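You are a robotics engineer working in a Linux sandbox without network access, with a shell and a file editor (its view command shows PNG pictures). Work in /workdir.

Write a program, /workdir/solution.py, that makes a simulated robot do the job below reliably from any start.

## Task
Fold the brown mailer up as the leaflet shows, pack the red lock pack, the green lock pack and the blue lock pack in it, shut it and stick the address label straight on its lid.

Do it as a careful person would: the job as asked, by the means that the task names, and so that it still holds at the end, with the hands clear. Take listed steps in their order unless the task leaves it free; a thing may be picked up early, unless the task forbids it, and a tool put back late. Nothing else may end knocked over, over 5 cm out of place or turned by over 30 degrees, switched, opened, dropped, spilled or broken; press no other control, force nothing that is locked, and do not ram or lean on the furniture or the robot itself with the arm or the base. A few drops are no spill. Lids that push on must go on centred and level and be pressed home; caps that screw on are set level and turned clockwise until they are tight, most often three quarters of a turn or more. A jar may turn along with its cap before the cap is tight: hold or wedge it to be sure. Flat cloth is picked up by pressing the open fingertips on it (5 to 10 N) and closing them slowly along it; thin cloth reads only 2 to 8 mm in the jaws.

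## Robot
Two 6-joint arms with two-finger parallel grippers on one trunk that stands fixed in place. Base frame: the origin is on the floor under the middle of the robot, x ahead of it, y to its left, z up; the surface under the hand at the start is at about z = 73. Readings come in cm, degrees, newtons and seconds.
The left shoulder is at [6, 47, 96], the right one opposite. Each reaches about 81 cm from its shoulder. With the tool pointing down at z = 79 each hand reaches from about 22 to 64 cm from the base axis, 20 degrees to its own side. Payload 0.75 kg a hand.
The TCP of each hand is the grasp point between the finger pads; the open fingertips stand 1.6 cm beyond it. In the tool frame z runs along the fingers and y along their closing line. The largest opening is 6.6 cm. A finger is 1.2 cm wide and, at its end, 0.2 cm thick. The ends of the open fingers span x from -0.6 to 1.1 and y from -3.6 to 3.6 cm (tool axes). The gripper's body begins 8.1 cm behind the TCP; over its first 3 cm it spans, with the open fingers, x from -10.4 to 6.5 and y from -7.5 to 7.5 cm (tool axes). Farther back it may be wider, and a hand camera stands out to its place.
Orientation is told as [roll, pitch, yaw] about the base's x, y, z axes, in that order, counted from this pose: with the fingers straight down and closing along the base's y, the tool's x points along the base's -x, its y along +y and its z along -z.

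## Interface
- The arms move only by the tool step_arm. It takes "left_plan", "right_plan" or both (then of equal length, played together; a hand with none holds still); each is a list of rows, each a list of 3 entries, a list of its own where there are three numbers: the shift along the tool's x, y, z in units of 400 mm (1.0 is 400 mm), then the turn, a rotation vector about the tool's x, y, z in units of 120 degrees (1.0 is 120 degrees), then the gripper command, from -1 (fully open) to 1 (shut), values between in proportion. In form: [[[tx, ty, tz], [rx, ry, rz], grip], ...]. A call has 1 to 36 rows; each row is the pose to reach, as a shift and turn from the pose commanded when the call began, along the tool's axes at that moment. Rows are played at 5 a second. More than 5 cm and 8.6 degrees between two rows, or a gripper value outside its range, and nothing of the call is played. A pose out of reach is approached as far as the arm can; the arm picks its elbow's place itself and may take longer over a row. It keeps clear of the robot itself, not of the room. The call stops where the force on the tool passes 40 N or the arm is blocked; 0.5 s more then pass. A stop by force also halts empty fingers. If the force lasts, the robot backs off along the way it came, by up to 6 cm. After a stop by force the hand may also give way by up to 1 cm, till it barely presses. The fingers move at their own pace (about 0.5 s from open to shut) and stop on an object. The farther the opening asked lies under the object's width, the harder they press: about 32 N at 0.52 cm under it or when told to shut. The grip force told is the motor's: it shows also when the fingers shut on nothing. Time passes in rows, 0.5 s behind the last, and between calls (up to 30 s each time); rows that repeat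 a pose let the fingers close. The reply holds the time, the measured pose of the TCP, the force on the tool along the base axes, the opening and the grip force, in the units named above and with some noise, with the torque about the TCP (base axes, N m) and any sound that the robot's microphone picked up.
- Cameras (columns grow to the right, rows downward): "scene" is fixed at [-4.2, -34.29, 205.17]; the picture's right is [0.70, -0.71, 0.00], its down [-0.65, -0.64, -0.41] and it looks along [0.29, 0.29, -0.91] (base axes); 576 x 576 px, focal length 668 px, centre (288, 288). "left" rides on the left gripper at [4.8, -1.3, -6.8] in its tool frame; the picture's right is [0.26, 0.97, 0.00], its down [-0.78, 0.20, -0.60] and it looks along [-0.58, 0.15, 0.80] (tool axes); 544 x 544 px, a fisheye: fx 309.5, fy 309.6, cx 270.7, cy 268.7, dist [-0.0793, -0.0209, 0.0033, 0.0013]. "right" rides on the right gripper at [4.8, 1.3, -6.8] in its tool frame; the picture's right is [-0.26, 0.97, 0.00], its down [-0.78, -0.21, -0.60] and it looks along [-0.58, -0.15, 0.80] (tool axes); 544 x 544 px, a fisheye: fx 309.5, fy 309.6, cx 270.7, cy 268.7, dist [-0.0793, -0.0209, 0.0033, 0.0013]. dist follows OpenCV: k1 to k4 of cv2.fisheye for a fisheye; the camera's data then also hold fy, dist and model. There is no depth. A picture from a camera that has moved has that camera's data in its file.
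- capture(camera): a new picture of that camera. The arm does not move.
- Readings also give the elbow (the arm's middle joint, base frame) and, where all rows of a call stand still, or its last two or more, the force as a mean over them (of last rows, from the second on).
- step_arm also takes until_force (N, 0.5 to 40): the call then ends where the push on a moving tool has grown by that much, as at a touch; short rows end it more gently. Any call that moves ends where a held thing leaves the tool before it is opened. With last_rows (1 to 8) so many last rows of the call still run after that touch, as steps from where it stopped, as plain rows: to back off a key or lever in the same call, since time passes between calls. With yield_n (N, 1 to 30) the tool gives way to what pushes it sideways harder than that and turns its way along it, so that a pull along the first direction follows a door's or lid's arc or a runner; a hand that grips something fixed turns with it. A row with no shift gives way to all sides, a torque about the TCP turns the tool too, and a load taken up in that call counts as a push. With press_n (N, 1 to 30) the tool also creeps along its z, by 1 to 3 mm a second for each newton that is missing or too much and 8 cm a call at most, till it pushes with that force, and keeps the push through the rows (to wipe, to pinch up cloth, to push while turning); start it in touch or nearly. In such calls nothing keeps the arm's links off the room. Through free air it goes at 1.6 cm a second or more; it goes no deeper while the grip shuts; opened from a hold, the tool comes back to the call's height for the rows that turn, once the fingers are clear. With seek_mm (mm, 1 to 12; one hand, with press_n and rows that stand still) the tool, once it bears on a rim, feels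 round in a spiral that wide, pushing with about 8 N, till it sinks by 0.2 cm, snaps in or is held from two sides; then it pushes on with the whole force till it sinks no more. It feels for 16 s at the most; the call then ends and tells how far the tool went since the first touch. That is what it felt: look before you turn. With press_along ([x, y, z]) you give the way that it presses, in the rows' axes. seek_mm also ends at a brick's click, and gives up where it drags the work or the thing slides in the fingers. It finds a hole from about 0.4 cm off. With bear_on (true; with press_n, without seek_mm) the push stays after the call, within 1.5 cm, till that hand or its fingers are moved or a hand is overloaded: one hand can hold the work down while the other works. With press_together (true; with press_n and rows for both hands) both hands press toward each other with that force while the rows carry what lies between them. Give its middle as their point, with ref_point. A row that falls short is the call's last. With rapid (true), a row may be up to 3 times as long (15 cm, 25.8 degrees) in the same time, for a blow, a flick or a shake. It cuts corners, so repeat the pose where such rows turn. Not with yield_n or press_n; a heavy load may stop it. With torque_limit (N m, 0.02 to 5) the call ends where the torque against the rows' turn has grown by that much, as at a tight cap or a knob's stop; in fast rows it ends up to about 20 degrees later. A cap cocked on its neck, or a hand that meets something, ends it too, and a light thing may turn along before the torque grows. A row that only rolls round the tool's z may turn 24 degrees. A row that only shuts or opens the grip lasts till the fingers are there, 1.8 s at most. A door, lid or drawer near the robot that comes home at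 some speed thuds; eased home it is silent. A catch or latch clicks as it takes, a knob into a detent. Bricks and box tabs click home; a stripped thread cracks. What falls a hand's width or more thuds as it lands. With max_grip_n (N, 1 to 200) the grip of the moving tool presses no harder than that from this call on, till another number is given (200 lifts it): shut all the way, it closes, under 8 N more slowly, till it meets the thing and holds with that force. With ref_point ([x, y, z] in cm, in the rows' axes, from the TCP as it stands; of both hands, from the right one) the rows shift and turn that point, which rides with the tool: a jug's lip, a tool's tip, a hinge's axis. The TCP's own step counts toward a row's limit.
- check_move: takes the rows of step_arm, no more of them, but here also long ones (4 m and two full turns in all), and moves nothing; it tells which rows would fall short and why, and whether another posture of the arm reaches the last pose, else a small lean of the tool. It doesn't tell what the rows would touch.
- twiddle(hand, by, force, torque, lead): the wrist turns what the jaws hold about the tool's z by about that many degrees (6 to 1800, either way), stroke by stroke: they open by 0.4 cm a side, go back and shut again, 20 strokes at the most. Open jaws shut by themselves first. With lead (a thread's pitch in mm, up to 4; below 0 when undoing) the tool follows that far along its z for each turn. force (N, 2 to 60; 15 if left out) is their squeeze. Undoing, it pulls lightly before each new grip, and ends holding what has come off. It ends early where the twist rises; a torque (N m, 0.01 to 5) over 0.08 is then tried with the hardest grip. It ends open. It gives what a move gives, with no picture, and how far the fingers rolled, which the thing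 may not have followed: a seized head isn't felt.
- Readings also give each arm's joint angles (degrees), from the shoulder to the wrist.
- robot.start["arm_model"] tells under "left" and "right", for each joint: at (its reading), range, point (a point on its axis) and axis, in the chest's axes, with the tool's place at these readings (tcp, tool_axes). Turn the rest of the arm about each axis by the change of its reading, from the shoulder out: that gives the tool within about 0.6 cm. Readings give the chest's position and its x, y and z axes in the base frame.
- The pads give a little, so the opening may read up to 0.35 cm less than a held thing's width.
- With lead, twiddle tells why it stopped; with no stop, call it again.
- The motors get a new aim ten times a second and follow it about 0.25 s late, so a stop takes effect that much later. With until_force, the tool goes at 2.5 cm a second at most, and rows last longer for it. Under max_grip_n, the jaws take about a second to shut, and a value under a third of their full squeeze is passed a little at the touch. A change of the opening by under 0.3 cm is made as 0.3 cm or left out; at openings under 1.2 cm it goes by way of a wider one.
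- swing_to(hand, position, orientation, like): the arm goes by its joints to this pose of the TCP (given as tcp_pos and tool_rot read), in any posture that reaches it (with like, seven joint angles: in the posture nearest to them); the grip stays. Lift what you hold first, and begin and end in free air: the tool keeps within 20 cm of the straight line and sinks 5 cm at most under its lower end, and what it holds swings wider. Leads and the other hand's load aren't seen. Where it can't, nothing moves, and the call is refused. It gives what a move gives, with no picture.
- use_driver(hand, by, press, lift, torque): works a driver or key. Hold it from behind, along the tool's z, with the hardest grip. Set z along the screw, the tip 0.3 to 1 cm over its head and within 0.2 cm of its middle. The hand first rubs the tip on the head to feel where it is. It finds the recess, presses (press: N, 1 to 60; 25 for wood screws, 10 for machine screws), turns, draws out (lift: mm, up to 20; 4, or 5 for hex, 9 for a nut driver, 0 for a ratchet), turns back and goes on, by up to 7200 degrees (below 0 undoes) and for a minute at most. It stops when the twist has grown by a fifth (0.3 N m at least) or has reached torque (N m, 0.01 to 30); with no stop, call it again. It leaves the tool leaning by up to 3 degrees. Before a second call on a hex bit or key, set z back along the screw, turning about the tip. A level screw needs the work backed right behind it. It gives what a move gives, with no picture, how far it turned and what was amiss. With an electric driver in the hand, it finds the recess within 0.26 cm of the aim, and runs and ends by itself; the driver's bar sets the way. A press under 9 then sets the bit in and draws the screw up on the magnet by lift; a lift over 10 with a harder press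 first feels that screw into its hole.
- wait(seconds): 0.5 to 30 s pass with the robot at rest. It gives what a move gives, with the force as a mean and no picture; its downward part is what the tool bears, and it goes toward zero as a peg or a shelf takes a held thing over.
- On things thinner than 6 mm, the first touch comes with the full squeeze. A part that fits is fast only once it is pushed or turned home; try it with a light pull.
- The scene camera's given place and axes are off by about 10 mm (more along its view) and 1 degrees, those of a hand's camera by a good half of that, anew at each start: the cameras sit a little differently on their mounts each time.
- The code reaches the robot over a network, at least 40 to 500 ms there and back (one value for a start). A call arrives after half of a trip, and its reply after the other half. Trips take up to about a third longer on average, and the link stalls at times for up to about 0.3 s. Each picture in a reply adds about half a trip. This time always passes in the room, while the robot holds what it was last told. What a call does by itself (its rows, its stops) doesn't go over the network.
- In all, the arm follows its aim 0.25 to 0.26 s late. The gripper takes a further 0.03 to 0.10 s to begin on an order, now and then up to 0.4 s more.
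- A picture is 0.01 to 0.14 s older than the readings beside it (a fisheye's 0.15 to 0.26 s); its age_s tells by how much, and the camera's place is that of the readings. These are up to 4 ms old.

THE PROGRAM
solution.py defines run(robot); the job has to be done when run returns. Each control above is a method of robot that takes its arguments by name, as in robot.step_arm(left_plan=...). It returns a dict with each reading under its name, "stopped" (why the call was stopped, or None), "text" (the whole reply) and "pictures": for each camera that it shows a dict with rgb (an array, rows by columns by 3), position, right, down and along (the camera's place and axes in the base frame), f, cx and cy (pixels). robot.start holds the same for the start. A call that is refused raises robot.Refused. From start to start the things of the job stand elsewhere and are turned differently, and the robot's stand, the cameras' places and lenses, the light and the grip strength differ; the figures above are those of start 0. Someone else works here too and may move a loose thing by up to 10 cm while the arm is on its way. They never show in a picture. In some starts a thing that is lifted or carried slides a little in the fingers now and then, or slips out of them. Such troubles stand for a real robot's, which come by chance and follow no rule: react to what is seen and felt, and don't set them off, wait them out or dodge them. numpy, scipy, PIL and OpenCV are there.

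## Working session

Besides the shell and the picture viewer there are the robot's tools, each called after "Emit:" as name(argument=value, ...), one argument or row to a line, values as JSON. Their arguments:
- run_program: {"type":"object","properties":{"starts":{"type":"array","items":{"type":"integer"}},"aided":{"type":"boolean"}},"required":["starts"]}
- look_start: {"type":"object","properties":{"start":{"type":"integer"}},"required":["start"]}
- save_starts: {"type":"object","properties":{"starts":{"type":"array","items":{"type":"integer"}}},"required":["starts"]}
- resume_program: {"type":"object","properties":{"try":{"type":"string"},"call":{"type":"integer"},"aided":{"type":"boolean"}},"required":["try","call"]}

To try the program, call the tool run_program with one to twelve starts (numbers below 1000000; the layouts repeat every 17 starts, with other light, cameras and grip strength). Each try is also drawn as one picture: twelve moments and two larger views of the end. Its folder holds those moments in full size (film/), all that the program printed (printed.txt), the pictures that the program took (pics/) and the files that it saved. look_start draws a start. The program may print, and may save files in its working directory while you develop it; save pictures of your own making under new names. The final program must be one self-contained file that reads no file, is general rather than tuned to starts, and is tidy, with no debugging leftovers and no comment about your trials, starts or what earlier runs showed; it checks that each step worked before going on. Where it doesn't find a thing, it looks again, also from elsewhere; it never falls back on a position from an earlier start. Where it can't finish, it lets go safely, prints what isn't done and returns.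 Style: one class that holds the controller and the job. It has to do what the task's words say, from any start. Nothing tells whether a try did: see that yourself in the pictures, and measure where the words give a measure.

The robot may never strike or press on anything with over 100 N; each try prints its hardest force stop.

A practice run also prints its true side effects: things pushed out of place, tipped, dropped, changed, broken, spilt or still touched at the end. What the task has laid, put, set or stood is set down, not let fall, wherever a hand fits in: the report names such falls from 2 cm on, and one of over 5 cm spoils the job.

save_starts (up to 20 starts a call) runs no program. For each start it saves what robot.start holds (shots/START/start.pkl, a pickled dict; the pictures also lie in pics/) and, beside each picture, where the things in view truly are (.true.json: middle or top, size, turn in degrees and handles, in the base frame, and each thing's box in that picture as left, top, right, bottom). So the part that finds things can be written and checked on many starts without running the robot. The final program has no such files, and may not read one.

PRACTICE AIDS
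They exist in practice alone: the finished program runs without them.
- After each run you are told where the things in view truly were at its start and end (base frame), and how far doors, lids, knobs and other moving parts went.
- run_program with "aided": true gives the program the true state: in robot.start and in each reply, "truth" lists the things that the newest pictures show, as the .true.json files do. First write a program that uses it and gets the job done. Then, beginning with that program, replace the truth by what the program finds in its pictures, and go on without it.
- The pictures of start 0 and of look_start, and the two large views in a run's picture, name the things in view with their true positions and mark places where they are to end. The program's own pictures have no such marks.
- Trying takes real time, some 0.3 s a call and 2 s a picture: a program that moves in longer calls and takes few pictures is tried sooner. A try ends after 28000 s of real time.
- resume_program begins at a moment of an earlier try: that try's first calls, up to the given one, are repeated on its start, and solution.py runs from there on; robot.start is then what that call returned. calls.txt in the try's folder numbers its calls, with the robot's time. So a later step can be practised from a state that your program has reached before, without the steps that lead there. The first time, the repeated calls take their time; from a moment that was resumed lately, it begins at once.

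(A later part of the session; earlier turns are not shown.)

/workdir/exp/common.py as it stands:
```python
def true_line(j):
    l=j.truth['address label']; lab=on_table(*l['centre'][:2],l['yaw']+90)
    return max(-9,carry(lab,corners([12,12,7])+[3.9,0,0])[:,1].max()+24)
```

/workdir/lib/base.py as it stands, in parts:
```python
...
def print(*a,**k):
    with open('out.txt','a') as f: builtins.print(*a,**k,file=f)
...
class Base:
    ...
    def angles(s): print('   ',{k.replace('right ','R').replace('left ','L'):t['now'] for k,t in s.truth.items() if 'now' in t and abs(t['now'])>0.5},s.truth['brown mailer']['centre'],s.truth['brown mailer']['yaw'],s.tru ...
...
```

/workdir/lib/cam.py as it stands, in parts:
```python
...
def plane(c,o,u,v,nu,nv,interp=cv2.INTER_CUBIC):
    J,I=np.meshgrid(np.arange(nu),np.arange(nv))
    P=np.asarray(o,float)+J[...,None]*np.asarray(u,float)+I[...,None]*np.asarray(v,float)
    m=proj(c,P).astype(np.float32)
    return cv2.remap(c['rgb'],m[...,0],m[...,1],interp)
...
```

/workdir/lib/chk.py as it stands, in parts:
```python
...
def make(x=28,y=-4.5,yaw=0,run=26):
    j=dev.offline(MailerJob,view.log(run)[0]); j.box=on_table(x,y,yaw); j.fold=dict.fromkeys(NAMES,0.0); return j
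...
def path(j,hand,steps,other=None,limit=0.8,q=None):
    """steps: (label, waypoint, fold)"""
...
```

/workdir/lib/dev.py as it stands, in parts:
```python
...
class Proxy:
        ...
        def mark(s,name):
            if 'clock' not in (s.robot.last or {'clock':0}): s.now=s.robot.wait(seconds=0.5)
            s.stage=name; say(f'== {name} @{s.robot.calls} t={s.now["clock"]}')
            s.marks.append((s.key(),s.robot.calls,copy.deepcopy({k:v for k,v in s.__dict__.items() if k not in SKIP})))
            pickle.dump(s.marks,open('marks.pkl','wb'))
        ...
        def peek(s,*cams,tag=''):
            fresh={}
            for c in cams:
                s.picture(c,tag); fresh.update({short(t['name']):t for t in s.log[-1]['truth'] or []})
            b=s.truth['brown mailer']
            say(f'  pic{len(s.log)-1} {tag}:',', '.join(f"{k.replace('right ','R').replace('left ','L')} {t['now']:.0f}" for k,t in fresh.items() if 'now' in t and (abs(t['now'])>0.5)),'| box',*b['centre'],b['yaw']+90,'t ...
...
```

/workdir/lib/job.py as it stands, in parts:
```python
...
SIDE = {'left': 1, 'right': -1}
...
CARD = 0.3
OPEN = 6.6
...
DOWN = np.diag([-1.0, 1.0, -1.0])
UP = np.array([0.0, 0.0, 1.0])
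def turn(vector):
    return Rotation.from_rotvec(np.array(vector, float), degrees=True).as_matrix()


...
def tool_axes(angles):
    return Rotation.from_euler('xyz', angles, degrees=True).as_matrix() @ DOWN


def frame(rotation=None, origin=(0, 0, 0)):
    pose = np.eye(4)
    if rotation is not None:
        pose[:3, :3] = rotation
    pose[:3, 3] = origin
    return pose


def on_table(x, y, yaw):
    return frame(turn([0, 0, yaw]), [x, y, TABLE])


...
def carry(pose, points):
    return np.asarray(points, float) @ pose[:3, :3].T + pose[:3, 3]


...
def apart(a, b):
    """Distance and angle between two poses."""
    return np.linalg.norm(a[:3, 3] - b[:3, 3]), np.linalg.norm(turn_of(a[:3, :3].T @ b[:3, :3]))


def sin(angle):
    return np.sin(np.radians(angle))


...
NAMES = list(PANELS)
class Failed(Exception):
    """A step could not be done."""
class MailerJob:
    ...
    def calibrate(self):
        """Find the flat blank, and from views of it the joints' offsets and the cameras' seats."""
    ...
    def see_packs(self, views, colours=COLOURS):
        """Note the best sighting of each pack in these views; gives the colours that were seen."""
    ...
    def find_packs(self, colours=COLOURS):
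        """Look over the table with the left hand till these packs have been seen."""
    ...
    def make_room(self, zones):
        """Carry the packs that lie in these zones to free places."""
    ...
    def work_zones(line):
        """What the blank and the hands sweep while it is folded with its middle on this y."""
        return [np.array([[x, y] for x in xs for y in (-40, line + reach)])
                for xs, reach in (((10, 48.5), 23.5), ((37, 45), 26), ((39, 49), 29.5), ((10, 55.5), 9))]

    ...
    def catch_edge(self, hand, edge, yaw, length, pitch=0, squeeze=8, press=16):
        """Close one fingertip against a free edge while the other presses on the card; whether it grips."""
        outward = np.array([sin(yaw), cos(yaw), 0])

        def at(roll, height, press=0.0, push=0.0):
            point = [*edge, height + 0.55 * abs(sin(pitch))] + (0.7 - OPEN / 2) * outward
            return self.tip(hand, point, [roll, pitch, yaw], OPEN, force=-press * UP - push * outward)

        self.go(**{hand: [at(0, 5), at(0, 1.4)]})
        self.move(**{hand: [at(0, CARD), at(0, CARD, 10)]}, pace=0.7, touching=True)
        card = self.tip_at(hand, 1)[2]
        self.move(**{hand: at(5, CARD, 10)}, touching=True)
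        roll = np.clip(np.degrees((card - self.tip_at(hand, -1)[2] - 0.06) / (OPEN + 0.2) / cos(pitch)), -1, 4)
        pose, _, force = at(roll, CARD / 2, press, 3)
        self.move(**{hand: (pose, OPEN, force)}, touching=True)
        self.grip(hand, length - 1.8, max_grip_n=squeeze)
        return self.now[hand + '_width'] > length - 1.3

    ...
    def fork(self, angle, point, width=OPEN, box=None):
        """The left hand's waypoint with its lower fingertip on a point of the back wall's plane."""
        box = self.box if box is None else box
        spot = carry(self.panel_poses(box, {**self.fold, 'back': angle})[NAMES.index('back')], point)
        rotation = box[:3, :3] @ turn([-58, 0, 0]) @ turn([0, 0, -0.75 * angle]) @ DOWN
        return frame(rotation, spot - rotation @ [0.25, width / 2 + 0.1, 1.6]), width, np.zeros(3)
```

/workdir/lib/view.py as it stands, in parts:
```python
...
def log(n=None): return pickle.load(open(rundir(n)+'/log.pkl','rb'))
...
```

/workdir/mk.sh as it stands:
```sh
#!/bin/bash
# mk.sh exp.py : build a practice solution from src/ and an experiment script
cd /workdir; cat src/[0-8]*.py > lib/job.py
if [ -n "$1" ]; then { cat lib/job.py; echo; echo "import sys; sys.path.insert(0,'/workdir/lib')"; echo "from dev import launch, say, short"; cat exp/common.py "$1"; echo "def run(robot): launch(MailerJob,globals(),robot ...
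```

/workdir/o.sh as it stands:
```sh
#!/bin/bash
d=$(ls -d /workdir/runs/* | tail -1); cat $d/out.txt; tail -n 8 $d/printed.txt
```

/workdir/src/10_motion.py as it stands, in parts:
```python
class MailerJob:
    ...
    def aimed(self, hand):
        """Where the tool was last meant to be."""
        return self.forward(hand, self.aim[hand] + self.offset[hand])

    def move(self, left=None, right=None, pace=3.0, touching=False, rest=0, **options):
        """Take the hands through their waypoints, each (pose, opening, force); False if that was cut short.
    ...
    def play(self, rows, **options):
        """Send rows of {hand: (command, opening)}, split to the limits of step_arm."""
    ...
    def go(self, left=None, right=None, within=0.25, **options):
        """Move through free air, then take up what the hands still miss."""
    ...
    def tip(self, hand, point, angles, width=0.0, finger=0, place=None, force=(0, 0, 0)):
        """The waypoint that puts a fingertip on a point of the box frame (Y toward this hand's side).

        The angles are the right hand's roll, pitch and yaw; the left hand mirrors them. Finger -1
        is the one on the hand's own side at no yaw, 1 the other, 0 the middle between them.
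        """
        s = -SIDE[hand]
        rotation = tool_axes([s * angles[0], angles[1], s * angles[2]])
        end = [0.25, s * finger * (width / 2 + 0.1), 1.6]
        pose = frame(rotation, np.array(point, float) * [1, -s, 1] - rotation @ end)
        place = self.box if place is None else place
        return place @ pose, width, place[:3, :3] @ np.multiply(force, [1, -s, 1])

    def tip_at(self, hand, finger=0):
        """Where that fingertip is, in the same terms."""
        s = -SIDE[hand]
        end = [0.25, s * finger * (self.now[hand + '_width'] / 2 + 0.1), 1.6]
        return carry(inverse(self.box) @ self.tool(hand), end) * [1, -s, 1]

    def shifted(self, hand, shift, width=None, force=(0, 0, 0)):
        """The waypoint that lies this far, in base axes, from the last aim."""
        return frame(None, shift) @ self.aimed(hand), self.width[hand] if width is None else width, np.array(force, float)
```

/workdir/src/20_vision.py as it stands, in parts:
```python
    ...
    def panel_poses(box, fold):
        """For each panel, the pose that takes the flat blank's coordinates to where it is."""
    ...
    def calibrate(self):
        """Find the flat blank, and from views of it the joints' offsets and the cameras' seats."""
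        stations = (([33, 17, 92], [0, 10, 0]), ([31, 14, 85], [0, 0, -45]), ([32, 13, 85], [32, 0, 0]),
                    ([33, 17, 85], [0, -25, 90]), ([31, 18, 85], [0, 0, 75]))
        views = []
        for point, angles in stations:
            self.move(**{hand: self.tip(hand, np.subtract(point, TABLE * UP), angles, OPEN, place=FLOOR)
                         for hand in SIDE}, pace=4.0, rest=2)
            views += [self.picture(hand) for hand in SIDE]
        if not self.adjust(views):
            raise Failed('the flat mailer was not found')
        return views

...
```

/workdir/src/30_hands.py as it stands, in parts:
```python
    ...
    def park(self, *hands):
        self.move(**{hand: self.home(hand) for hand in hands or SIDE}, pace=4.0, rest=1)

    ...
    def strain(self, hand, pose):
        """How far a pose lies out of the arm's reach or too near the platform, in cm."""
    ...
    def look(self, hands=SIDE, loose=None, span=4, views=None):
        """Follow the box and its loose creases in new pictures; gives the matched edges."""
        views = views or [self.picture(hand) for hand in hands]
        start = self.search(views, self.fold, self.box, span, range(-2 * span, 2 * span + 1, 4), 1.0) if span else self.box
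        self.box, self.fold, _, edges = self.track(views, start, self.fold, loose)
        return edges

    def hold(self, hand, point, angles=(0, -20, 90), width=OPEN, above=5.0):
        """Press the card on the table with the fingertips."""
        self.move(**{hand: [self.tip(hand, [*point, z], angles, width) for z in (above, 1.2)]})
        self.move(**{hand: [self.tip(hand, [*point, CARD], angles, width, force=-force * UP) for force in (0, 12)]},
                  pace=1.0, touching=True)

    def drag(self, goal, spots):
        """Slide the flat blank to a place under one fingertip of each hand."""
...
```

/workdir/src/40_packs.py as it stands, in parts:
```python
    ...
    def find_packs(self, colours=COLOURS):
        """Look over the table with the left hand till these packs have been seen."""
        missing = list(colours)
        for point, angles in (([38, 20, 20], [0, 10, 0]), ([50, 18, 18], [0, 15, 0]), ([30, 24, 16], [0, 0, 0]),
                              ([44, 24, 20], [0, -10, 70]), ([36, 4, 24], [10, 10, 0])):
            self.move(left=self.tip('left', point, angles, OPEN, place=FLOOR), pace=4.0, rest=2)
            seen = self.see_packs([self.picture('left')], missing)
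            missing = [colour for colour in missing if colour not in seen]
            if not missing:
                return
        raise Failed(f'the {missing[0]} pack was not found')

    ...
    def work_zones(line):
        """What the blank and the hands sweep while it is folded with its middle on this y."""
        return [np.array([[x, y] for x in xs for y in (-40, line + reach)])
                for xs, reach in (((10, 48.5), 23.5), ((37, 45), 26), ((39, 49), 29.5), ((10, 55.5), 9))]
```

```bash
cd /workdir && cat tmp/p2.py | head -30; python3 tmp/p2.py; cat lib/chk.py; cat tmp/p1.py | head -30
```

```text
import sys,json,glob; sys.path.insert(0,'/workdir/lib')
from chk import *
def truth(s):
    T={}
    for f in glob.glob(f'/workdir/shots/{s}/pics/*.true.json'):
        d=json.load(open(f)); d=d if isinstance(d,list) else d.get('things',d)
        for t in d: T[t['name']]=t
    return T
for s in range(17):
    try: T=truth(s)
    except Exception as e: print(s,e); continue
    if not T: print(s,'none'); continue
    l=T['address label']; lab=on_table(*l['centre'][:2],l['yaw']+90); D=carry(lab,corners([12,12,7])+[3.9,0,0])
    b=T['brown mailer']
    print(s,'box',np.round(b['centre'][:2]),b['yaw']+90,'packs',[tuple(int(round(v)) for v in (*T[c+' lock pack']['centre'][:2],T[c+' lock pack']['yaw'])) for c in COLOURS if c+' lock pack' in T],'disp x',D[:,0].min().round(),D[:,0].max().round(),'y',D[:,1].max().round(1),'lab',np.round(l['centre'][:2]),l['yaw']+90)
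0 box [26. -7.] -9.0 packs [(24, 25, -94), (34, 27, 88), (50, 16, -44)] disp x 42.0 56.0 y -27.1 lab [ 45. -36.] 16.0
1 box [26.  3.] 21.0 packs [(43, 16, -174), (31, 28, -151), (52, 28, 166)] disp x 24.0 37.0 y -29.7 lab [ 27. -36.] -3.0
2 box [24. -5.] -2.0 packs [(39, 19, 15), (52, 22, -85), (36, 29, 105)] disp x 42.0 58.0 y -27.2 lab [ 46. -34.] -22.0
3 box [ 27. -11.] 22.0 packs [(32, 11, -111), (29, 21, -160), (57, 14, 39)] disp x 24.0 39.0 y -35.2 lab [ 27. -44.] 16.0
4 box [29. -4.] -13.0 packs [(26, 27, -96), (38, 25, 89), (46, 15, -88)] disp x 45.0 61.0 y -28.6 lab [ 50. -35.] -21.0
5 box [26.  4.] 18.0 packs [(28, 30, -87), (39, 31, 113), (48, 22, 121)] disp x 31.0 45.0 y -26.3 lab [ 34. -34.] 9.0
6 box [27. -3.] -6.0 packs [(33, 27, -103), (60, 28, 35), (52, 14, 54)] disp x 31.0 43.0 y -25.8 lab [ 33. -32.] 0.0
7 box [30. -5.] 37.0 packs [(28, 18, -102), (46, 23, -79), (51, 11, -58)] disp x 40.0 55.0 y -28.5 lab [ 44. -37.] 19.0
8 box [30. -7.] -1.0 packs [(32, 23, -171), (64, 24, 76), (48, 14, -61)] disp x 39.0 55.0 y -26.1 lab [ 44. -35.] 22.0
9 box [30.  1.] 22.0 packs [(32, 26, 6), (50, 16, -3), (57, 16, 172)] disp x 31.0 44.0 y -30.4 lab [ 33. -37.] -7.0
10 box [ 30. -12.] 10.0 packs [(28, 18, -17), (42, 16, 69), (64, 18, 58)] disp x 35.0 52.0 y -31.0 lab [ 40. -37.] -31.0
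11 box [27.  9.] -14.0 packs [(53, 19, 119), (26, 32, 172), (58, 32, -86)] disp x 33.0 46.0 y -26.4 lab [ 35. -33.] 5.0
12 box [31. -2.] -17.0 packs [(30, 26, 97), (41, 25, 15), (52, 18, 173)] disp x 31.0 44.0 y -31.1 lab [ 34. -37.] -1.0
13 box [24. -6.] 8.0 packs [(21, 23, 13), (31, 22, -74), (41, 22, -93)] disp x 45.0 61.0 y -27.8 lab [ 50. -34.] -34.0
14 box [26. -6.] -9.0 packs [(46, 10, -59), (41, 21, 20), (58, 20, 50)] disp x 28.0 40.0 y -34.6 lab [ 30. -41.] 4.0
15 box [31. -7.] 22.0 packs [(27, 17, 4), (46, 19, 179), (56, 18, 160)] disp x 37.0 51.0 y -29.0 lab [ 40. -35.] -9.0
16 box [30. -8.] -6.0 packs [(26, 25, 130), (52, 20, 109), (38, 21, 167)] disp x 41.0 56.0 y -27.9 lab [ 45. -34.] -23.0
"""Offline reach and clearance checks."""
import sys; sys.path.insert(0,'/workdir/lib')
import numpy as np, importlib, job, dev, view
from job import *
np.set_printoptions(precision=1,suppress=True,linewidth=200)
def make(x=28,y=-4.5,yaw=0,run=26):
    j=dev.offline(MailerJob,view.log(run)[0]); j.box=on_table(x,y,yaw); j.fold=dict.fromkeys(NAMES,0.0); return j
def panel_points(j):
    g=np.argwhere(j.panel_map[::6,::6]>=0); idx=j.panel_map[::6,::6][g[:,0],g[:,1]].astype(int)
    return idx,np.c_[g*6/20-32,np.full(len(g),0.15)]
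def hulls(w): return [ConvexHull(b).equations for b in MailerJob.hand_blocks(w)]
BN=['f+','s+','f-','s-','rail','fish','d405','wrist']
def clear(j,pose,w,fold,box=None,limit=1.0):
    idx,P=panel_points(j); W=j.placed(j.panel_poses(j.box if box is None else box,fold),idx,P); T=carry(inverse(pose),W); out={}
    for n,H in zip(BN,hulls(w)):
        d=(T@H[:,:3].T+H[:,3]).max(1)-0.15
        for k in np.unique(idx[d<limit]):
            out[f"{n}:{NAMES[k].replace('right ','R').replace('left ','L')}"]=round(float(d[idx==k].min()),1)
    return out
def hand_gap(a,wa,b,wb):
    pts=[]
    for B in MailerJob.hand_blocks(wa):
        s=np.linspace(0,1,6)[:,None,None,None]; pts.append((B[:,None]*s+B[None]*(1-s)).reshape(-1,3))
    T=carry(inverse(b)@a,np.concatenate(pts))
    return min((T@H[:,:3].T+H[:,3]).max(1).min() for H in hulls(wb))
def path(j,hand,steps,other=None,limit=0.8,q=None):
    """steps: (label, waypoint, fold)"""
    last=j.home(hand)[0]
    if q is None: q=j.solve(hand,last,np.array([45,15,85,0,80,45.0]))
    for label,(pose,w,*_),fold in steps:
        n=int(max(apart(last,pose)[1]/10,apart(last,pose)[0]/5))+1
        for s in np.arange(1,n+1)/n: q=j.solve(hand,between(last,pose,s),q)
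        last=pose; d,a=apart(j.forward(hand,q),pose)
        B=np.concatenate(j.hand_blocks(w)); P=carry(pose,B)
        plat=np.maximum(P[:,0]-18,P[:,2]-83.7).min()
        print(f"{label:>8} reach {d+a/5:.1f} q {q.round().astype(int)} table {P[B[:,2]<0,2].min()-73:.1f} plat {plat:.1f} xmax {P[:,0].max():.0f}",
              f"hands {hand_gap(pose,w,other[0],other[1]):.1f}" if other else '',clear(j,pose,w,{**j.fold,**fold},limit=limit))
    return q
import sys; sys.path.insert(0,'/workdir/lib')
from chk import *
for x,y in ((28,-9),(28,0)):
  j=make(x,y)
  for flip in (0,180):
    print(x,y,flip)
    def fork(th,X,Y,z,tilt,spin,w,yaw=0):
        p=carry(inverse(j.box)@j.on_panel('back',th),[X,Y,z])
        R=turn([0,0,yaw])@turn([-tilt,0,0])@turn([0,0,spin+flip])@DOWN
        f=1 if flip==0 else -1
        return j.box@frame(R,p-R@[0.25,f*(w/2+0.1),1.6]),w
    S=[('in',fork(0,19.3,15,0.45,58,0,6.6),{'left wing':14}),('in',fork(0,19.3,9.5,0.45,58,0,6.6),{'left wing':32})]
    for th in (10,30,60,90,120,145):
        S.append((th,fork(th,20,6.8,-0.1,60,-0.8*th,5.5),{'back':th,'left wing':max(0,32-th*0.3)}))
    path(j,'left',S)
```

View /workdir/start0/pics/000_scene.png

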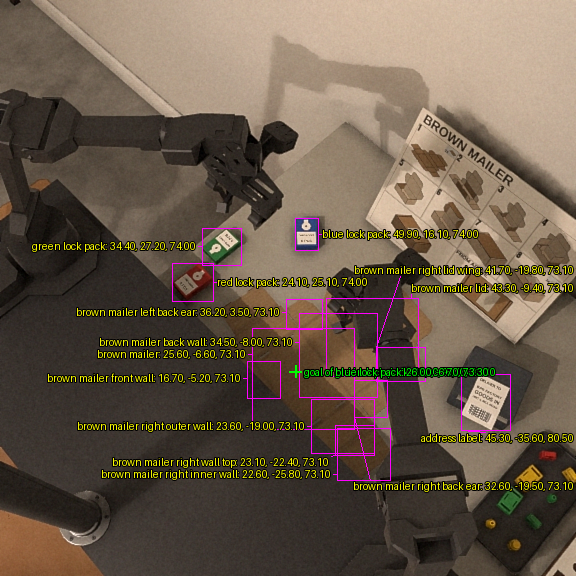

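```bash
cd /workdir && cat exp/e8.py; cat runs/022_start4/out.txt | head -30; cat lib/view.py
```

```text
def script(j):
    V=j.calibrate(); say(j.see_packs([v for v in V if v['hand']=='left'])); j.mark('cal')
    j.leftmost=max(p[1,3] for p in j.packs.values())+1.5; j.line=true_line(j); say('line',j.line)
    j.park(); j.look()
    j.drag(on_table(26,j.line,0),{h:(9,12) for h in SIDE}); j.park(); j.look(); j.mark('dragged')
    j.find_packs(); j.make_room(j.work_zones(j.line)); j.park(); j.look(); j.mark('room')
['red', 'green', 'blue']
== cal @16 t=20.2
line -4.645944746971658
  look11 [28.9 -3.4] -13.4 err [ 0.2  0.2 -0.4] good 151/152
  look13 [27.9 -3.5] -7.0 err [ 0.2  0.2 -0. ] good 129/131
== dragged @26 t=35.4
  look19 [27.9 -3.5] -7.0 err [0.2 0.2 0. ] good 127/129
== room @57 t=87.9
end @57 t=87.9
import pickle,sys,glob,numpy as np,cv2
from PIL import Image, ImageDraw
def rundir(n=None):
    return sorted(glob.glob('/workdir/runs/*'))[-1] if n is None else glob.glob(f'/workdir/runs/{int(n):03d}_*')[0]
def log(n=None): return pickle.load(open(rundir(n)+'/log.pkl','rb'))
def sheet(ims,cols=4,size=None,names=None,out='/workdir/tmp/a.png'):
    size=size or 1600//cols
    t=[]
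    for i,im in enumerate(ims):
        sc=size/max(im.shape[:2])
        a=cv2.resize(np.ascontiguousarray(im),None,fx=sc,fy=sc,interpolation=cv2.INTER_AREA if sc<1 else cv2.INTER_CUBIC)
        c=np.zeros((size if im.shape[0]>=im.shape[1] else a.shape[0],size,3),np.uint8); c[:min(size,a.shape[0]),:min(size,a.shape[1])]=a[:size,:size]
        cv2.putText(c,str(names[i] if names else i),(3,14),0,0.5,(255,255,0),1); t.append(c)
    H=max(x.shape[0] for x in t); t=[np.pad(x,((0,H-x.shape[0]),(0,0),(0,0))) for x in t]
    while len(t)%cols: t.append(np.zeros_like(t[0]))
    Image.fromarray(np.vstack([np.hstack(t[i:i+cols]) for i in range(0,len(t),cols)])).save(out)
def up(e,gamma=1):
    im=e['pic']['rgb']; im=im if e['cam']=='scene' else im[::-1,::-1]
    return im if gamma==1 else (255*(im/255.)**gamma).astype(np.uint8)
if __name__=='__main__':
    a=sys.argv[1:]
    L=log(None if not a or a[0]=='-' else a[0])
    idx=eval(a[1]) if len(a)>1 else range(len(L))
    cols=int(a[2]) if len(a)>2 else 4
    size=int(a[3]) if len(a)>3 else None
    sheet([up(L[i],0.75) for i in idx],cols,size,names=[f"{i} {L[i]['cam']} {L[i]['tag']}" for i in idx])
```

```bash
cd /workdir && python3 - <<'E'
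import re
def sub(f,a,b):
    s=open(f).read(); assert a in s,(f,a); open(f,'w').write(s.replace(a,b))
sub('src/10_motion.py','''        The angles are the right hand's roll, pitch and yaw; the left hand mirrors them. Finger -1
        is the one on the hand's own side at no yaw, 1 the other, 0 the middle between them.
        """
        s = -SIDE[hand]
        rotation = tool_axes([s * angles[0], angles[1], s * angles[2]])''','''        The angles are the wrist's lean toward its own side, its lean ahead and its spin. Finger -1
        is the one on the hand's own side at no spin, 1 the other, 0 the middle between them.
        """
        s = -SIDE[hand]
        rotation = Rotation.from_euler('XYZ', np.multiply(angles, [s, 1, s]), degrees=True).as_matrix() @ DOWN''')
sub('src/20_vision.py','[0, -25, 90]','[25, 0, 90]')
sub('src/40_packs.py','[0, -10, 70]','[10, -3, 70]')
sub('src/40_packs.py',"(((10, 48.5), 23.5), ((37, 45), 26), ((39, 49), 29.5), ((10, 55.5), 9))","(((10, 51.5), 24.5), ((22, 50.5), 33), ((10, 58), 9))")
sub('src/30_hands.py','''    def hold(self, hand, point, angles=(0, -20, 90), width=OPEN, above=5.0):
        """Press the card on the table with the fingertips."""
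        self.move(**{hand: [self.tip(hand, [*point, z], angles, width) for z in (above, 1.2)]})
        self.move(**{hand: [self.tip(hand, [*point, CARD], angles, width, force=-force * UP) for force in (0, 12)]},
                  pace=1.0, touching=True)
''','''    def hold(self, hand, point, angles, press=16, above=5.0):
        """Press the card on the table with the shut fingertips."""
        self.move(**{hand: [self.tip(hand, [*point, z], angles) for z in (above, 1.2)]})
        self.move(**{hand: [self.tip(hand, [*point, CARD], angles, force=-force * UP) for force in (0, press)]},
                  pace=1.0, touching=True)

    def unhold(self, hand, shift=(0, 0, 5)):
        self.move(**{hand: [self.shifted(hand, 0.3 * UP), self.shifted(hand, shift)]}, touching=True)
''')
E
cat > src/50_fold.py <<'E'

    # ------------------------------------------------------------------ folding

    def spot(self, name, angle, point):
        """Where in the box frame a point of the flat blank is, with its panel's crease at this angle."""
        return carry(self.panel_poses(frame(), {**self.fold, name: angle})[NAMES.index(name)], point)

    def catch_edge(self, hand, place, edge, length, pitch=0, gap=0.6):
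        """Close one fingertip against a free edge while the other presses on the card; whether it grips.

        In the frame of this place the flap points toward the hand's own side.
        """
        def at(roll, height, press=0.0, push=0.0):
            point = [edge[0], edge[1] + gap - OPEN / 2, height + 0.55 * abs(sin(pitch))]
            return self.tip(hand, point, [roll, pitch, 0], OPEN, place=place, force=[0, -push, -press])

        self.go(**{hand: [at(0, 5), at(0, 1.4)]})
        self.move(**{hand: [at(0, CARD), at(0, CARD, 10)]}, pace=0.7, touching=True)
        card = self.tip_at(hand, 1)[2]
        self.move(**{hand: at(5, CARD, 10)}, touching=True)
        roll = np.clip(np.degrees((card - self.tip_at(hand, -1)[2] - 0.06) / (OPEN + 0.2)), -1, 4)
        self.move(**{hand: at(roll, CARD / 2, 16, 3)}, touching=True)
        self.play([{hand: (self.sent[hand], length - 1.8)}], max_grip_n=7)
        return self.now[hand + '_width'] > length - 1.3

    def roll_up(self, hand, place, edge, length, most, pitch=0, gap=0.6):
        """Catch a flap's edge, roll it up as far as the arm reaches and let it go."""
        caught = self.catch_edge(hand, place, edge, length, pitch, gap)
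        start, width, force = self.aimed(hand), self.width[hand], self.force[hand]
        pivot = carry(place, [edge[0], SIDE[hand] * (edge[1] - length - 0.2), CARD / 2])

        def at(angle):
            rotation = turn(SIDE[hand] * angle * place[:3, 0])
            return frame(rotation, pivot - rotation @ pivot) @ start

        angle = caught * next((angle for angle in range(most, 20, -3) if self.strain(hand, at(angle)) < 0.3), 20)
        if caught:
            steps = (1, 2, 3.5, 6, *np.linspace(10, angle, angle // 4))
            self.move(**{hand: [(at(step), width, force) for step in steps]}, touching=True, rest=4)
            caught = self.now[hand + '_width'] > width + 0.4
        say('   roll',angle,caught,self.now[hand + '_width'])
        self.move(**{hand: [(at(angle), OPEN, share * force) for share in (0.3, 0)]}, touching=True, max_grip_n=200)
        self.move(**{hand: [self.shifted(hand, 3 * UP), (frame(None, 7 * UP) @ start, OPEN, np.zeros(3))]}, touching=True)
        return caught

    def fork(self, angle, point, width=OPEN):
        """The left hand's waypoint with its lower fingertip on a point of the back wall's plane."""
        return self.tip('left', self.spot('back', angle, point), [58, 0, 0.75 * angle], width, finger=-1)
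E
cat > tmp/p3.py <<'E'
import sys; sys.path.insert(0,'/workdir/lib')
from chk import *
j=make(27.5,1); H=j.tip('right',[0.8,4,0.3],[28,0,-90])
print('part1'); path(j,'right',[('hold',H,{'back':b}) for b in (0,85)])
S=[('in',j.fork(0,[19.3,15.5,0.35]),{'left wing':15}),('in',j.fork(0,[19.3,11.8,0.35]),{'left wing':15})]
S+=[(th,j.fork(th,[19.3,Y,-0.1],w),{'back':th,'left wing':max(0,32-th*0.35)}) for th,Y,w in ((12,10.5,6.6),(30,7,6),(60,7,5),(85,7,4))]
path(j,'left',S,H)
j=make(37.5,1); H=j.tip('right',[-3,4,0.3],[30,-15,-90])
print('part2'); path(j,'right',[('hold',H,{'back':b}) for b in (40,90,105)])
S=[(th,j.fork(th,[19.3,Y,z],w),{'back':th,'left wing':5}) for th,Y,z,w in ((40,15,-2.5,6.6),(40,7,-3,6.6),(60,7,-0.1,5),(90,7,-0.1,4),(105,7,-0.1,4),(125,7,-0.1,5),(150,7,-0.1,6.6))]
path(j,'left',S,H)
E
./mk.sh; python3 tmp/p3.py
```

```text
part1
    hold reach 0.0 q [ 56  37 107  52  19  99] table 4.2 plat 2.7 xmax 36  {'f+:base': -0.2, 'f-:base': -0.2}
    hold reach 0.0 q [ 56  37 107  52  19  99] table 4.2 plat 2.7 xmax 36  {'f+:base': -0.2, 'f-:base': -0.2, 'rail:lid': -0.9, 'rail:Rwing': -1.5}
      in reach 0.0 q [ 19  47  98  84  54 -47] table 1.7 plat 22.4 xmax 59 hands 14.2 {}
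      in reach 0.0 q [ 23  48  94  86  51 -44] table 1.7 plat 22.4 xmax 59 hands 11.7 {'f+:Lwing': 0.0}
      12 reach 0.0 q [ 25  45  95  85  50 -50] table 3.8 plat 21.3 xmax 58 hands 11.7 {}
      30 reach 0.0 q [ 30  39  97  86  47 -59] table 7.4 plat 18.9 xmax 56 hands 9.8 {'f+:lid': -0.4, 'f+:Lwing': -0.9, 's+:Lwing': -0.0}
      60 reach 0.0 q [ 34  27 110  89  45 -82] table 12.0 plat 13.9 xmax 49 hands 8.4 {'f+:lid': -0.3, 'f+:Lwing': -0.8, 's+:Lwing': 0.1}
      85 reach 0.0 q [  38   20  122   97   42 -107] table 12.8 plat 8.8 xmax 41 hands 9.4 {'f+:lid': -0.2, 'f+:Lwing': -0.5, 's+:Lwing': 0.2}
part2
    hold reach 0.0 q [ 56  38 107  62   4  88] table 2.8 plat 6.0 xmax 39  {'f+:base': -0.2, 'f-:base': -0.2}
    hold reach 0.0 q [ 56  38 107  62   4  88] table 2.8 plat 6.0 xmax 39  {'f+:base': -0.2, 'f-:base': -0.2}
    hold reach 0.0 q [ 56  38 107  62   4  88] table 2.8 plat 6.0 xmax 39  {'f+:base': -0.2, 'f-:base': -0.2}
      40 reach 0.0 q [ 17  47  80  71  59 -57] table 7.4 plat 28.7 xmax 65 hands 13.8 {}
      40 reach 0.0 q [ 25  53  68  71  54 -48] table 7.0 plat 29.0 xmax 66 hands 10.6 {'f+:Lwing': 0.3, 's+:Lwing': 0.0, 'fish:Lwing': 0.7}
      60 reach 0.0 q [ 27  39  87  75  51 -68] table 12.0 plat 23.9 xmax 59 hands 10.1 {'f+:lid': -0.3, 'f+:Lwing': -1.1, 's+:Lwing': 0.2}
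      90 reach 0.0 q [ 31  29 104  83  47 -99] table 12.7 plat 16.0 xmax 50 hands 9.7 {'f+:lid': -0.2, 'f+:Lwing': -0.2, 's+:Lwing': 0.2}
     105 reach 0.0 q [  33   26  112   89   45 -117] table 12.2 plat 12.3 xmax 46 hands 9.6 {'f+:lid': -0.2, 'f+:Lwing': -0.1}
     125 reach 0.0 q [  37   24  122  101   44 -144] table 10.0 plat 7.6 xmax 41 hands 8.6 {'f+:lid': -0.2, 'f+:Lwing': 0.0}
     150 reach 1.1 q [  41   29  128  111   44 -173] table 4.5 plat 2.7 xmax 36 hands 6.8 {'f+:lid': -0.2, 'f+:Lwing': 0.0}
```

```bash
cd /workdir && sed -i 's/\[58, 0, 0.75 \* angle\]/[58, 0, 0.68 * angle]/' src/50_fold.py && cat >> src/50_fold.py <<'E'

    def open_wing(self):
        """Crease the left wing till a finger fits under it."""
        for attempt in range(6):
            self.look(loose={'left wing': 8})
            if self.fold['left wing'] > 12.5:
                return
            self.roll_up('left', self.box, (19.9, 13.6), 5.4, 44, pitch=-22)
            self.fold['left wing'] += 5
            self.park('left')
        raise Failed('the lid could not be lifted off the table')

    def swing_back_wall(self, peak, holder):
        """Push the back wall over to an angle with a finger behind the lid."""
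        rest = self.fold['back']
        self.hold('right', *holder)
        if rest < 15:
            self.go(left=[self.fork(0, [19.3, 16.5, z]) for z in (5, 0.7)])
            way = [self.fork(0, [19.3, 15.5, 0.35]), self.fork(0, [19.3, 11.8, 0.35]), self.fork(12, [19.3, 10.5, 0])]
        else:
            self.go(left=[self.fork(rest, [19.3, 17, z]) for z in (2, -2.5)])
            way = [self.fork(rest, [19.3, 8.5, -2.5])]
        way += [self.fork(angle, [19.3, 7, 0]) for angle in np.arange(max(30, rest + 5), min(peak, 104), 8)]
        self.move(left=way, pace=1.2, touching=True)
        if peak > 104:
            self.move(left=self.fork(104, [19.3, 7, 0]), pace=1.2, touching=True)
            self.peek('right',tag='104')
            self.move(right=[self.shifted('right', shift) for shift in ([0, 0, 1], [-3, -12, 6], [-3, -22, 14])], touching=True)
            self.peek('right',tag='free')
        way = [self.fork(angle, [19.3, 7, 0]) for angle in (*np.arange(112, peak, 8), peak)]
        self.move(left=way, pace=1.2, touching=True, rest=12)
        self.peek('right','scene',tag='peak')
        rest = 0.6 * peak
        way = [self.fork(angle, [19.3, 7, 0]) for angle in np.arange(peak, rest - 15, -8)]
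        self.move(left=way + [self.fork(rest - 15, [19.3, 18, 0])], pace=2.0, touching=True)
        self.fold['back'] = rest
        if peak <= 104:
            self.unhold('right')
        self.park()
E
cat >> src/30_hands.py <<'E'

    def bring(self, x, spots, within=0.7):
        """Slide the mailer square in front of the robot, this far ahead."""
        goal = on_table(x, self.line, 0)
        for _ in range(4):
            if np.max(np.divide(apart(self.box, goal), [within, 3 * within])) < 1:
                return
            self.drag(goal, spots)
            self.park()
            self.look()
        raise Failed('the mailer could not be brought into place')
E
cat > exp/e18.py <<'E'
def script(j):
    V=j.calibrate(); say(j.see_packs([v for v in V if v['hand']=='left'])); j.mark('cal')
    j.leftmost=max(p[1,3] for p in j.packs.values()); j.line=min(1,j.leftmost-19.5); say('line',j.line)
    j.find_packs(); j.make_room(j.work_zones(j.line)); j.park(); j.look(); j.mark('room')
    j.bring(27.7,{h:(9,12) for h in SIDE}); j.mark('placed')
    j.open_wing(); j.mark('wing')
    j.swing_back_wall(72,((0.2,5),(0,0,-90))); j.look(loose={'back':15,'left wing':8,'lid':4}); j.peek('scene'); j.mark('half')
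E
./mk.sh exp/e18.py
```

```text
(no output)
```

Emit:
run_program(
  starts=[4],
  aided=true,
)

```text
start 4: the program ran to its end; ended at 215 s after 121 calls; force stops 2, the hardest at 40 N; side effects: blue lock pack was let fall 2 cm into its place; picture: runs/038_start4/film.png
truly, at the start (base frame, cm): brown mailer middle [28.7, -3.6, 73.1], turned -103.0 degrees; red lock pack middle [26.3, 26.7, 74.0], turned -96.0 degrees; brown mailer inside top [29.1, -3.6, 73.3], turned -103.0 degrees; green lock pack middle [37.5, 25.1, 74.0], turned 89.0 degrees; blue lock pack middle [45.9, 14.7, 74.0], turned -88.0 degrees; address label middle [49.5, -35.0, 80.5], turned -111.0 degrees; brown mailer left inner wall middle [33.1, 15.4, 73.1], turned to 0.0 degrees (shut 90.0, open 0.0); brown mailer left wall top middle [32.3, 12.0, 73.1], turned to 0.0 degrees (shut 90.0, open 0.0); brown mailer left back ear middle [40.0, 5.7, 73.1], turned to 0.0 degrees (shut 90.0, open 0.0); brown mailer left outer wall middle [31.5, 8.6, 73.1], turned to -0.0 degrees (shut 90.0, open 0.0); brown mailer right back ear middle [34.7, -16.9, 73.1], turned to 0.0 degrees (shut 90.0, open 0.0); brown mailer left lid wing middle [48.6, 2.6, 73.1], turned to 0.0 degrees (shut 90.0, open 0.0); brown mailer right outer wall middle [25.8, -15.7, 73.1], turned to -0.0 degrees (shut 90.0, open 0.0); brown mailer right wall top middle [25.0, -19.1, 73.1], turned to 0.0 degrees (shut 90.0, open 0.0); brown mailer back wall middle [37.5, -5.6, 73.1], turned to -0.0 degrees (shut 90.0, open 0.0); brown mailer right inner wall middle [24.3, -22.5, 73.1], turned to 0.0 degrees (shut 90.0, open 0.0)
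truly, at the end (base frame, cm): brown mailer middle [26.6, -1.6, 73.1], turned -98.0 degrees; red lock pack middle [57.3, 19.2, 75.4], turned -4.0 degrees; brown mailer inside top [27.0, -1.7, 73.3], turned -98.0 degrees; green lock pack middle [55.4, 15.2, 74.0], turned 76.0 degrees; blue lock pack middle [55.8, 26.7, 74.0], turned -171.0 degrees; address label middle [49.5, -35.0, 80.5], turned -111.0 degrees; brown mailer left inner wall middle [29.4, 17.6, 73.2], turned to -0.0 degrees (shut 90.0, open 0.0); brown mailer right inner wall middle [23.9, -20.8, 73.2], turned to -0.0 degrees (shut 90.0, open 0.0); brown mailer right wall top middle [24.4, -17.4, 73.2], turned to -0.0 degrees (shut 90.0, open 0.0); brown mailer right back ear middle [33.8, -14.4, 73.2], turned to 0.0 degrees (shut 90.0, open 0.0); brown mailer left wall top middle [28.9, 14.2, 73.2], turned to -0.0 degrees (shut 90.0, open 0.0); brown mailer right outer wall middle [24.9, -14.0, 73.2], turned to 0.0 degrees (shut 90.0, open 0.0); brown mailer left outer wall middle [28.4, 10.8, 73.2], turned to 0.0 degrees (shut 90.0, open 0.0); brown mailer right lid wing middle [43.0, -14.6, 73.2], turned to 0.0 degrees (shut 90.0, open 0.0); brown mailer left back ear middle [37.1, 8.6, 73.2], turned to 0.0 degrees (shut 90.0, open 0.0); brown mailer left front ear middle [19.5, 11.2, 73.2], turned to 0.0 degrees (shut 90.0, open 0.0)
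truly, parts that move: brown mailer left inner wall turns from 90 (shut) to 0 (open) degrees: 0 at the start, 0 to 0 on the way, -0 at the end; brown mailer left wall top turns from 90 (shut) to 0 (open) degrees: 0 at the start, 0 to 0 on the way, -0 at the end; brown mailer left back ear turns from 90 (shut) to 0 (open) degrees: 0 at the start, 0 to 0 on the way, 0 at the end; brown mailer left outer wall turns from 90 (shut) to 0 (open) degrees: -0 at the start, -0 to -0 on the way, 0 at the end; brown mailer right back ear turns from 90 (shut) to 0 (open) degrees: 0 at the start, 0 to 0 on the way, 0 at the end; brown mailer left lid wing turns from 90 (shut) to 0 (open) degrees: 0 at the start, -0.3 to 0.1 on the way, -0 at the end; brown mailer right outer wall turns from 90 (shut) to 0 (open) degrees: -0 at the start, -0 to -0 on the way, 0 at the end; brown mailer right wall top turns from 90 (shut) to 0 (open) degrees: 0 at the start, 0 to 0 on the way, -0 at the end
```

```bash
cd /workdir && ./o.sh
```

```text
['red', 'green', 'blue']
== cal @16 t=21.3
line 1
   !27 [43.8] left hand out of reach, approached as far as the arm can: row 15 (row 15: the arm can't take that pose from this posture; short by 0.7 cm and 7.0 degrees)
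   ?27 {'l reach': 8.1}
   ?29 {'l reach': 1.2}
   !30 [48.0] left hand out of reach, approached as far as the arm can: row 2 (row 2: the arm can't take that pose from this posture; short by 1.3 cm and 8.0 degrees)
   ?30 {'l reach': 0.7}
   ?32 {'l reach': 3.5}
   ?34 {'l reach': 3.1}
   ?35 {'l reach': 3.1}
   ?36 {'l reach': 3.1}
   ?37 {'l reach': 2.9}
   !38 [60.7] stopped in row 1 (left hand): the force on the tool passed its limit at 40 N (the readings are from after the stop); the commanded pose is now the measured one
   ?39 {'l reach': 3.3}
   ?40 {'l reach': 17.4, 'l leaflet': 0.2}
   ?41 {'l reach': 17.4, 'l leaflet': 0.2}
   ?42 {'l reach': 17.4, 'l leaflet': 0.4}
   ?43 {'l reach': 17.5, 'l leaflet': 0.2}
   ?45 {'l reach': 0.0}
   ?46 {'l reach': 14.8}
   ?48 {'l reach': 0.2}
   ?58 {'l leaflet': 0.6}
   ?61 {'l reach': 0.7}
  look18 [29.4 -3.6] -13.9 err [ 0.7  0.  -0.9] good 156/160
== room @64 t=107.2
   ?65 {'l reach': 1.7}
   ?66 {'l reach': 1.7}
   ?67 {'l reach': 0.0}
   ?68 {'l reach': 0.7}
  look20 [28.1  0.5] -0.8 err [ 0.7 -0.1 -0.8] good 126/137
== placed @71 t=119.8
  look22 [28.1  0.5] -0.8 err [ 0.7 -0.1 -0.8] good 128/135 Lwing 1/None
   ?74 {'l reach': 4.0}
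   ?75 {'l reach': 3.9}
   ?76 {'l reach': 3.9}
   ?77 {'l reach': 2.9}
   ?78 {'l reach': 3.1}
   roll 0 False 3.71
   ?81 {'l reach': 0.1}
   ?82 {'l reach': 0.7}
  look24 [28.2  0.2] -2.4 err [ 0.7 -0.1 -0.4] good 118/129 Lwing 6/None
   ?85 {'l reach': 3.9}
   ?86 {'l reach': 3.8}
   ?87 {'l reach': 2.9}
   ?88 {'l reach': 3.1}
   !89 [149.0] stopped in row 1 (left hand): the force on the tool passed its limit at 40 N (the readings are from after the stop); the commanded pose is now the measured one
   ?90 {'l reach': 8.1}
   roll 44 False 3.5
   ?91 {'l reach': 8.1}
   ?92 {'l reach': 0.1}
   ?93 {'l reach': 0.7}
  look26 [27.6 -1. ] -8.3 err [ 0.7 -0.  -0.3] good 119/124 Lwing 11/None
   ?96 {'l reach': 3.8}
   ?97 {'l reach': 3.7}
   ?98 {'l reach': 3.6}
   ?99 {'l reach': 2.7}
   ?100 {'l reach': 2.9}
   roll 0 False 3.74
   ?103 {'l reach': 0.1}
   ?104 {'l reach': 0.7}
  look28 [27.4 -1.6] -8.9 err [ 0.8 -0.  -0.9] good 124/127 Lwing 16/None
== wing @107 t=181.1
   ?108 {'r platform': 0.7}
   ?109 {'r platform': 0.7}
   ?110 {'l reach': 6.2}
   ?111 {'l reach': 8.1, 'l leaflet': 0.4}
   ?112 {'l reach': 8.1}
  pic30 peak:  | box 26.6 -1.6 73.1 -8.0 tilt 0
   ?115 {'l reach': 8.8}
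   ?116 {'r platform': 0.7}
   ?117 {'l reach': 0.7}
  look32 [27.3 -1.8] -9.4 err [ 0.7 -0.2 -1.4] good 136/281 back 38/None Lwing 16/None lid 0/None
  pic33 :  | box 26.6 -1.6 73.1 -8.0 tilt 0
== half @121 t=214.6
end @121 t=214.6
```

```bash
cd /workdir && python3 - <<'E'
import sys; sys.path.insert(0,'lib')
import view,numpy as np
L=view.log()
for i,e in enumerate(L):
    if i>=8 and e['cam']=='left': print(i,e['tag'],e['now']['clock'],e['now']['left_joint angles'],e['now']['left_tcp_pos'],e['now']['left_tool_rot'])
print(L[0]['state']['chain']['left']['limits'], L[0]['state']['offset'])
E
python3 lib/view.py - "[10,11,12,13,14,15,16,17,27,28,30,33]" 4 380
```

```text
8 None 16.9 [49.6, 15.6, 0.0, 108.3, -0.2, 56.3, -25.3] [31.09, 17.61, 86.55] [0.1, 0.2, -75.0]
10 cal 24.7 [38.1, 20.0, 0.0, 85.3, 3.3, 83.2, 35.4] [38.25, 20.31, 94.54] [2.3, 8.7, -1.8]
11 cal 27.2 [31.2, 53.7, 0.0, 30.0, 5.4, 109.0, 31.4] [50.53, 17.97, 92.81] [2.1, 13.6, -0.7]
12 cal 34.6 [43.6, 34.0, 0.0, 85.3, -13.2, 52.7, -130.5] [45.31, 14.57, 83.47] [-2.0, 13.4, 178.4]
13 cal 48.0 [24.3, 25.0, 0.0, 113.9, -72.7, -0.6, -172.6] [52.35, 25.81, 83.04] [-38.4, 16.4, 84.4]
14 cal 53.4 [34.1, 7.7, 0.0, 133.3, -172.7, -14.2, -161.1] [36.44, 25.65, 83.47] [-13.0, -21.4, -6.0]
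15 cal 81.9 [46.1, 29.1, 0.0, 105.5, -173.5, -85.2, -173.2] [24.12, 24.92, 83.02] [-0.3, 40.1, -36.4]
16 cal 84.8 [39.5, 12.1, 0.0, 123.3, -172.9, -55.1, -153.7] [27.59, 26.57, 83.18] [0.2, 11.8, -8.4]
17 cal 104.9 [36.4, 4.1, 0.0, 106.2, -173.1, -78.1, -147.2] [31.45, 25.36, 95.46] [-0.8, 10.6, -1.7]
19 room 117.6 [36.6, 4.0, 0.0, 106.3, -172.8, -77.6, -147.1] [31.39, 25.09, 95.42] [-1.3, 10.5, -1.7]
21 placed 119.8 [36.6, 4.0, 0.0, 106.4, -172.8, -77.7, -147.1] [31.36, 25.12, 95.42] [-1.3, 10.5, -1.7]
23 placed 138.5 [36.5, 3.4, 0.0, 106.7, -173.2, -77.7, -147.2] [31.32, 25.41, 95.58] [-1.0, 10.1, -1.8]
25 placed 159.9 [36.0, 2.8, 0.0, 107.4, -173.2, -76.9, -148.0] [31.45, 25.68, 95.57] [-1.6, 9.6, -2.1]
27 placed 178.8 [36.4, 3.4, 0.0, 106.9, -173.4, -77.1, -147.4] [31.52, 25.4, 95.5] [-1.2, 9.6, -1.9]
31 wing 212.0 [36.5, 3.4, 0.0, 107.0, -173.3, -77.3, -147.3] [31.34, 25.45, 95.44] [-1.1, 10.0, -1.9]
[[-175.  175.]
 [-104.   70.]
 [   2.  178.]
 [-175.  175.]
 [-105.  126.]
 [-175.  175.]] {'left': array([0., 0., 0., 0., 0., 0.]), 'right': array([0., 0., 0., 0., 0., 0.])}
```

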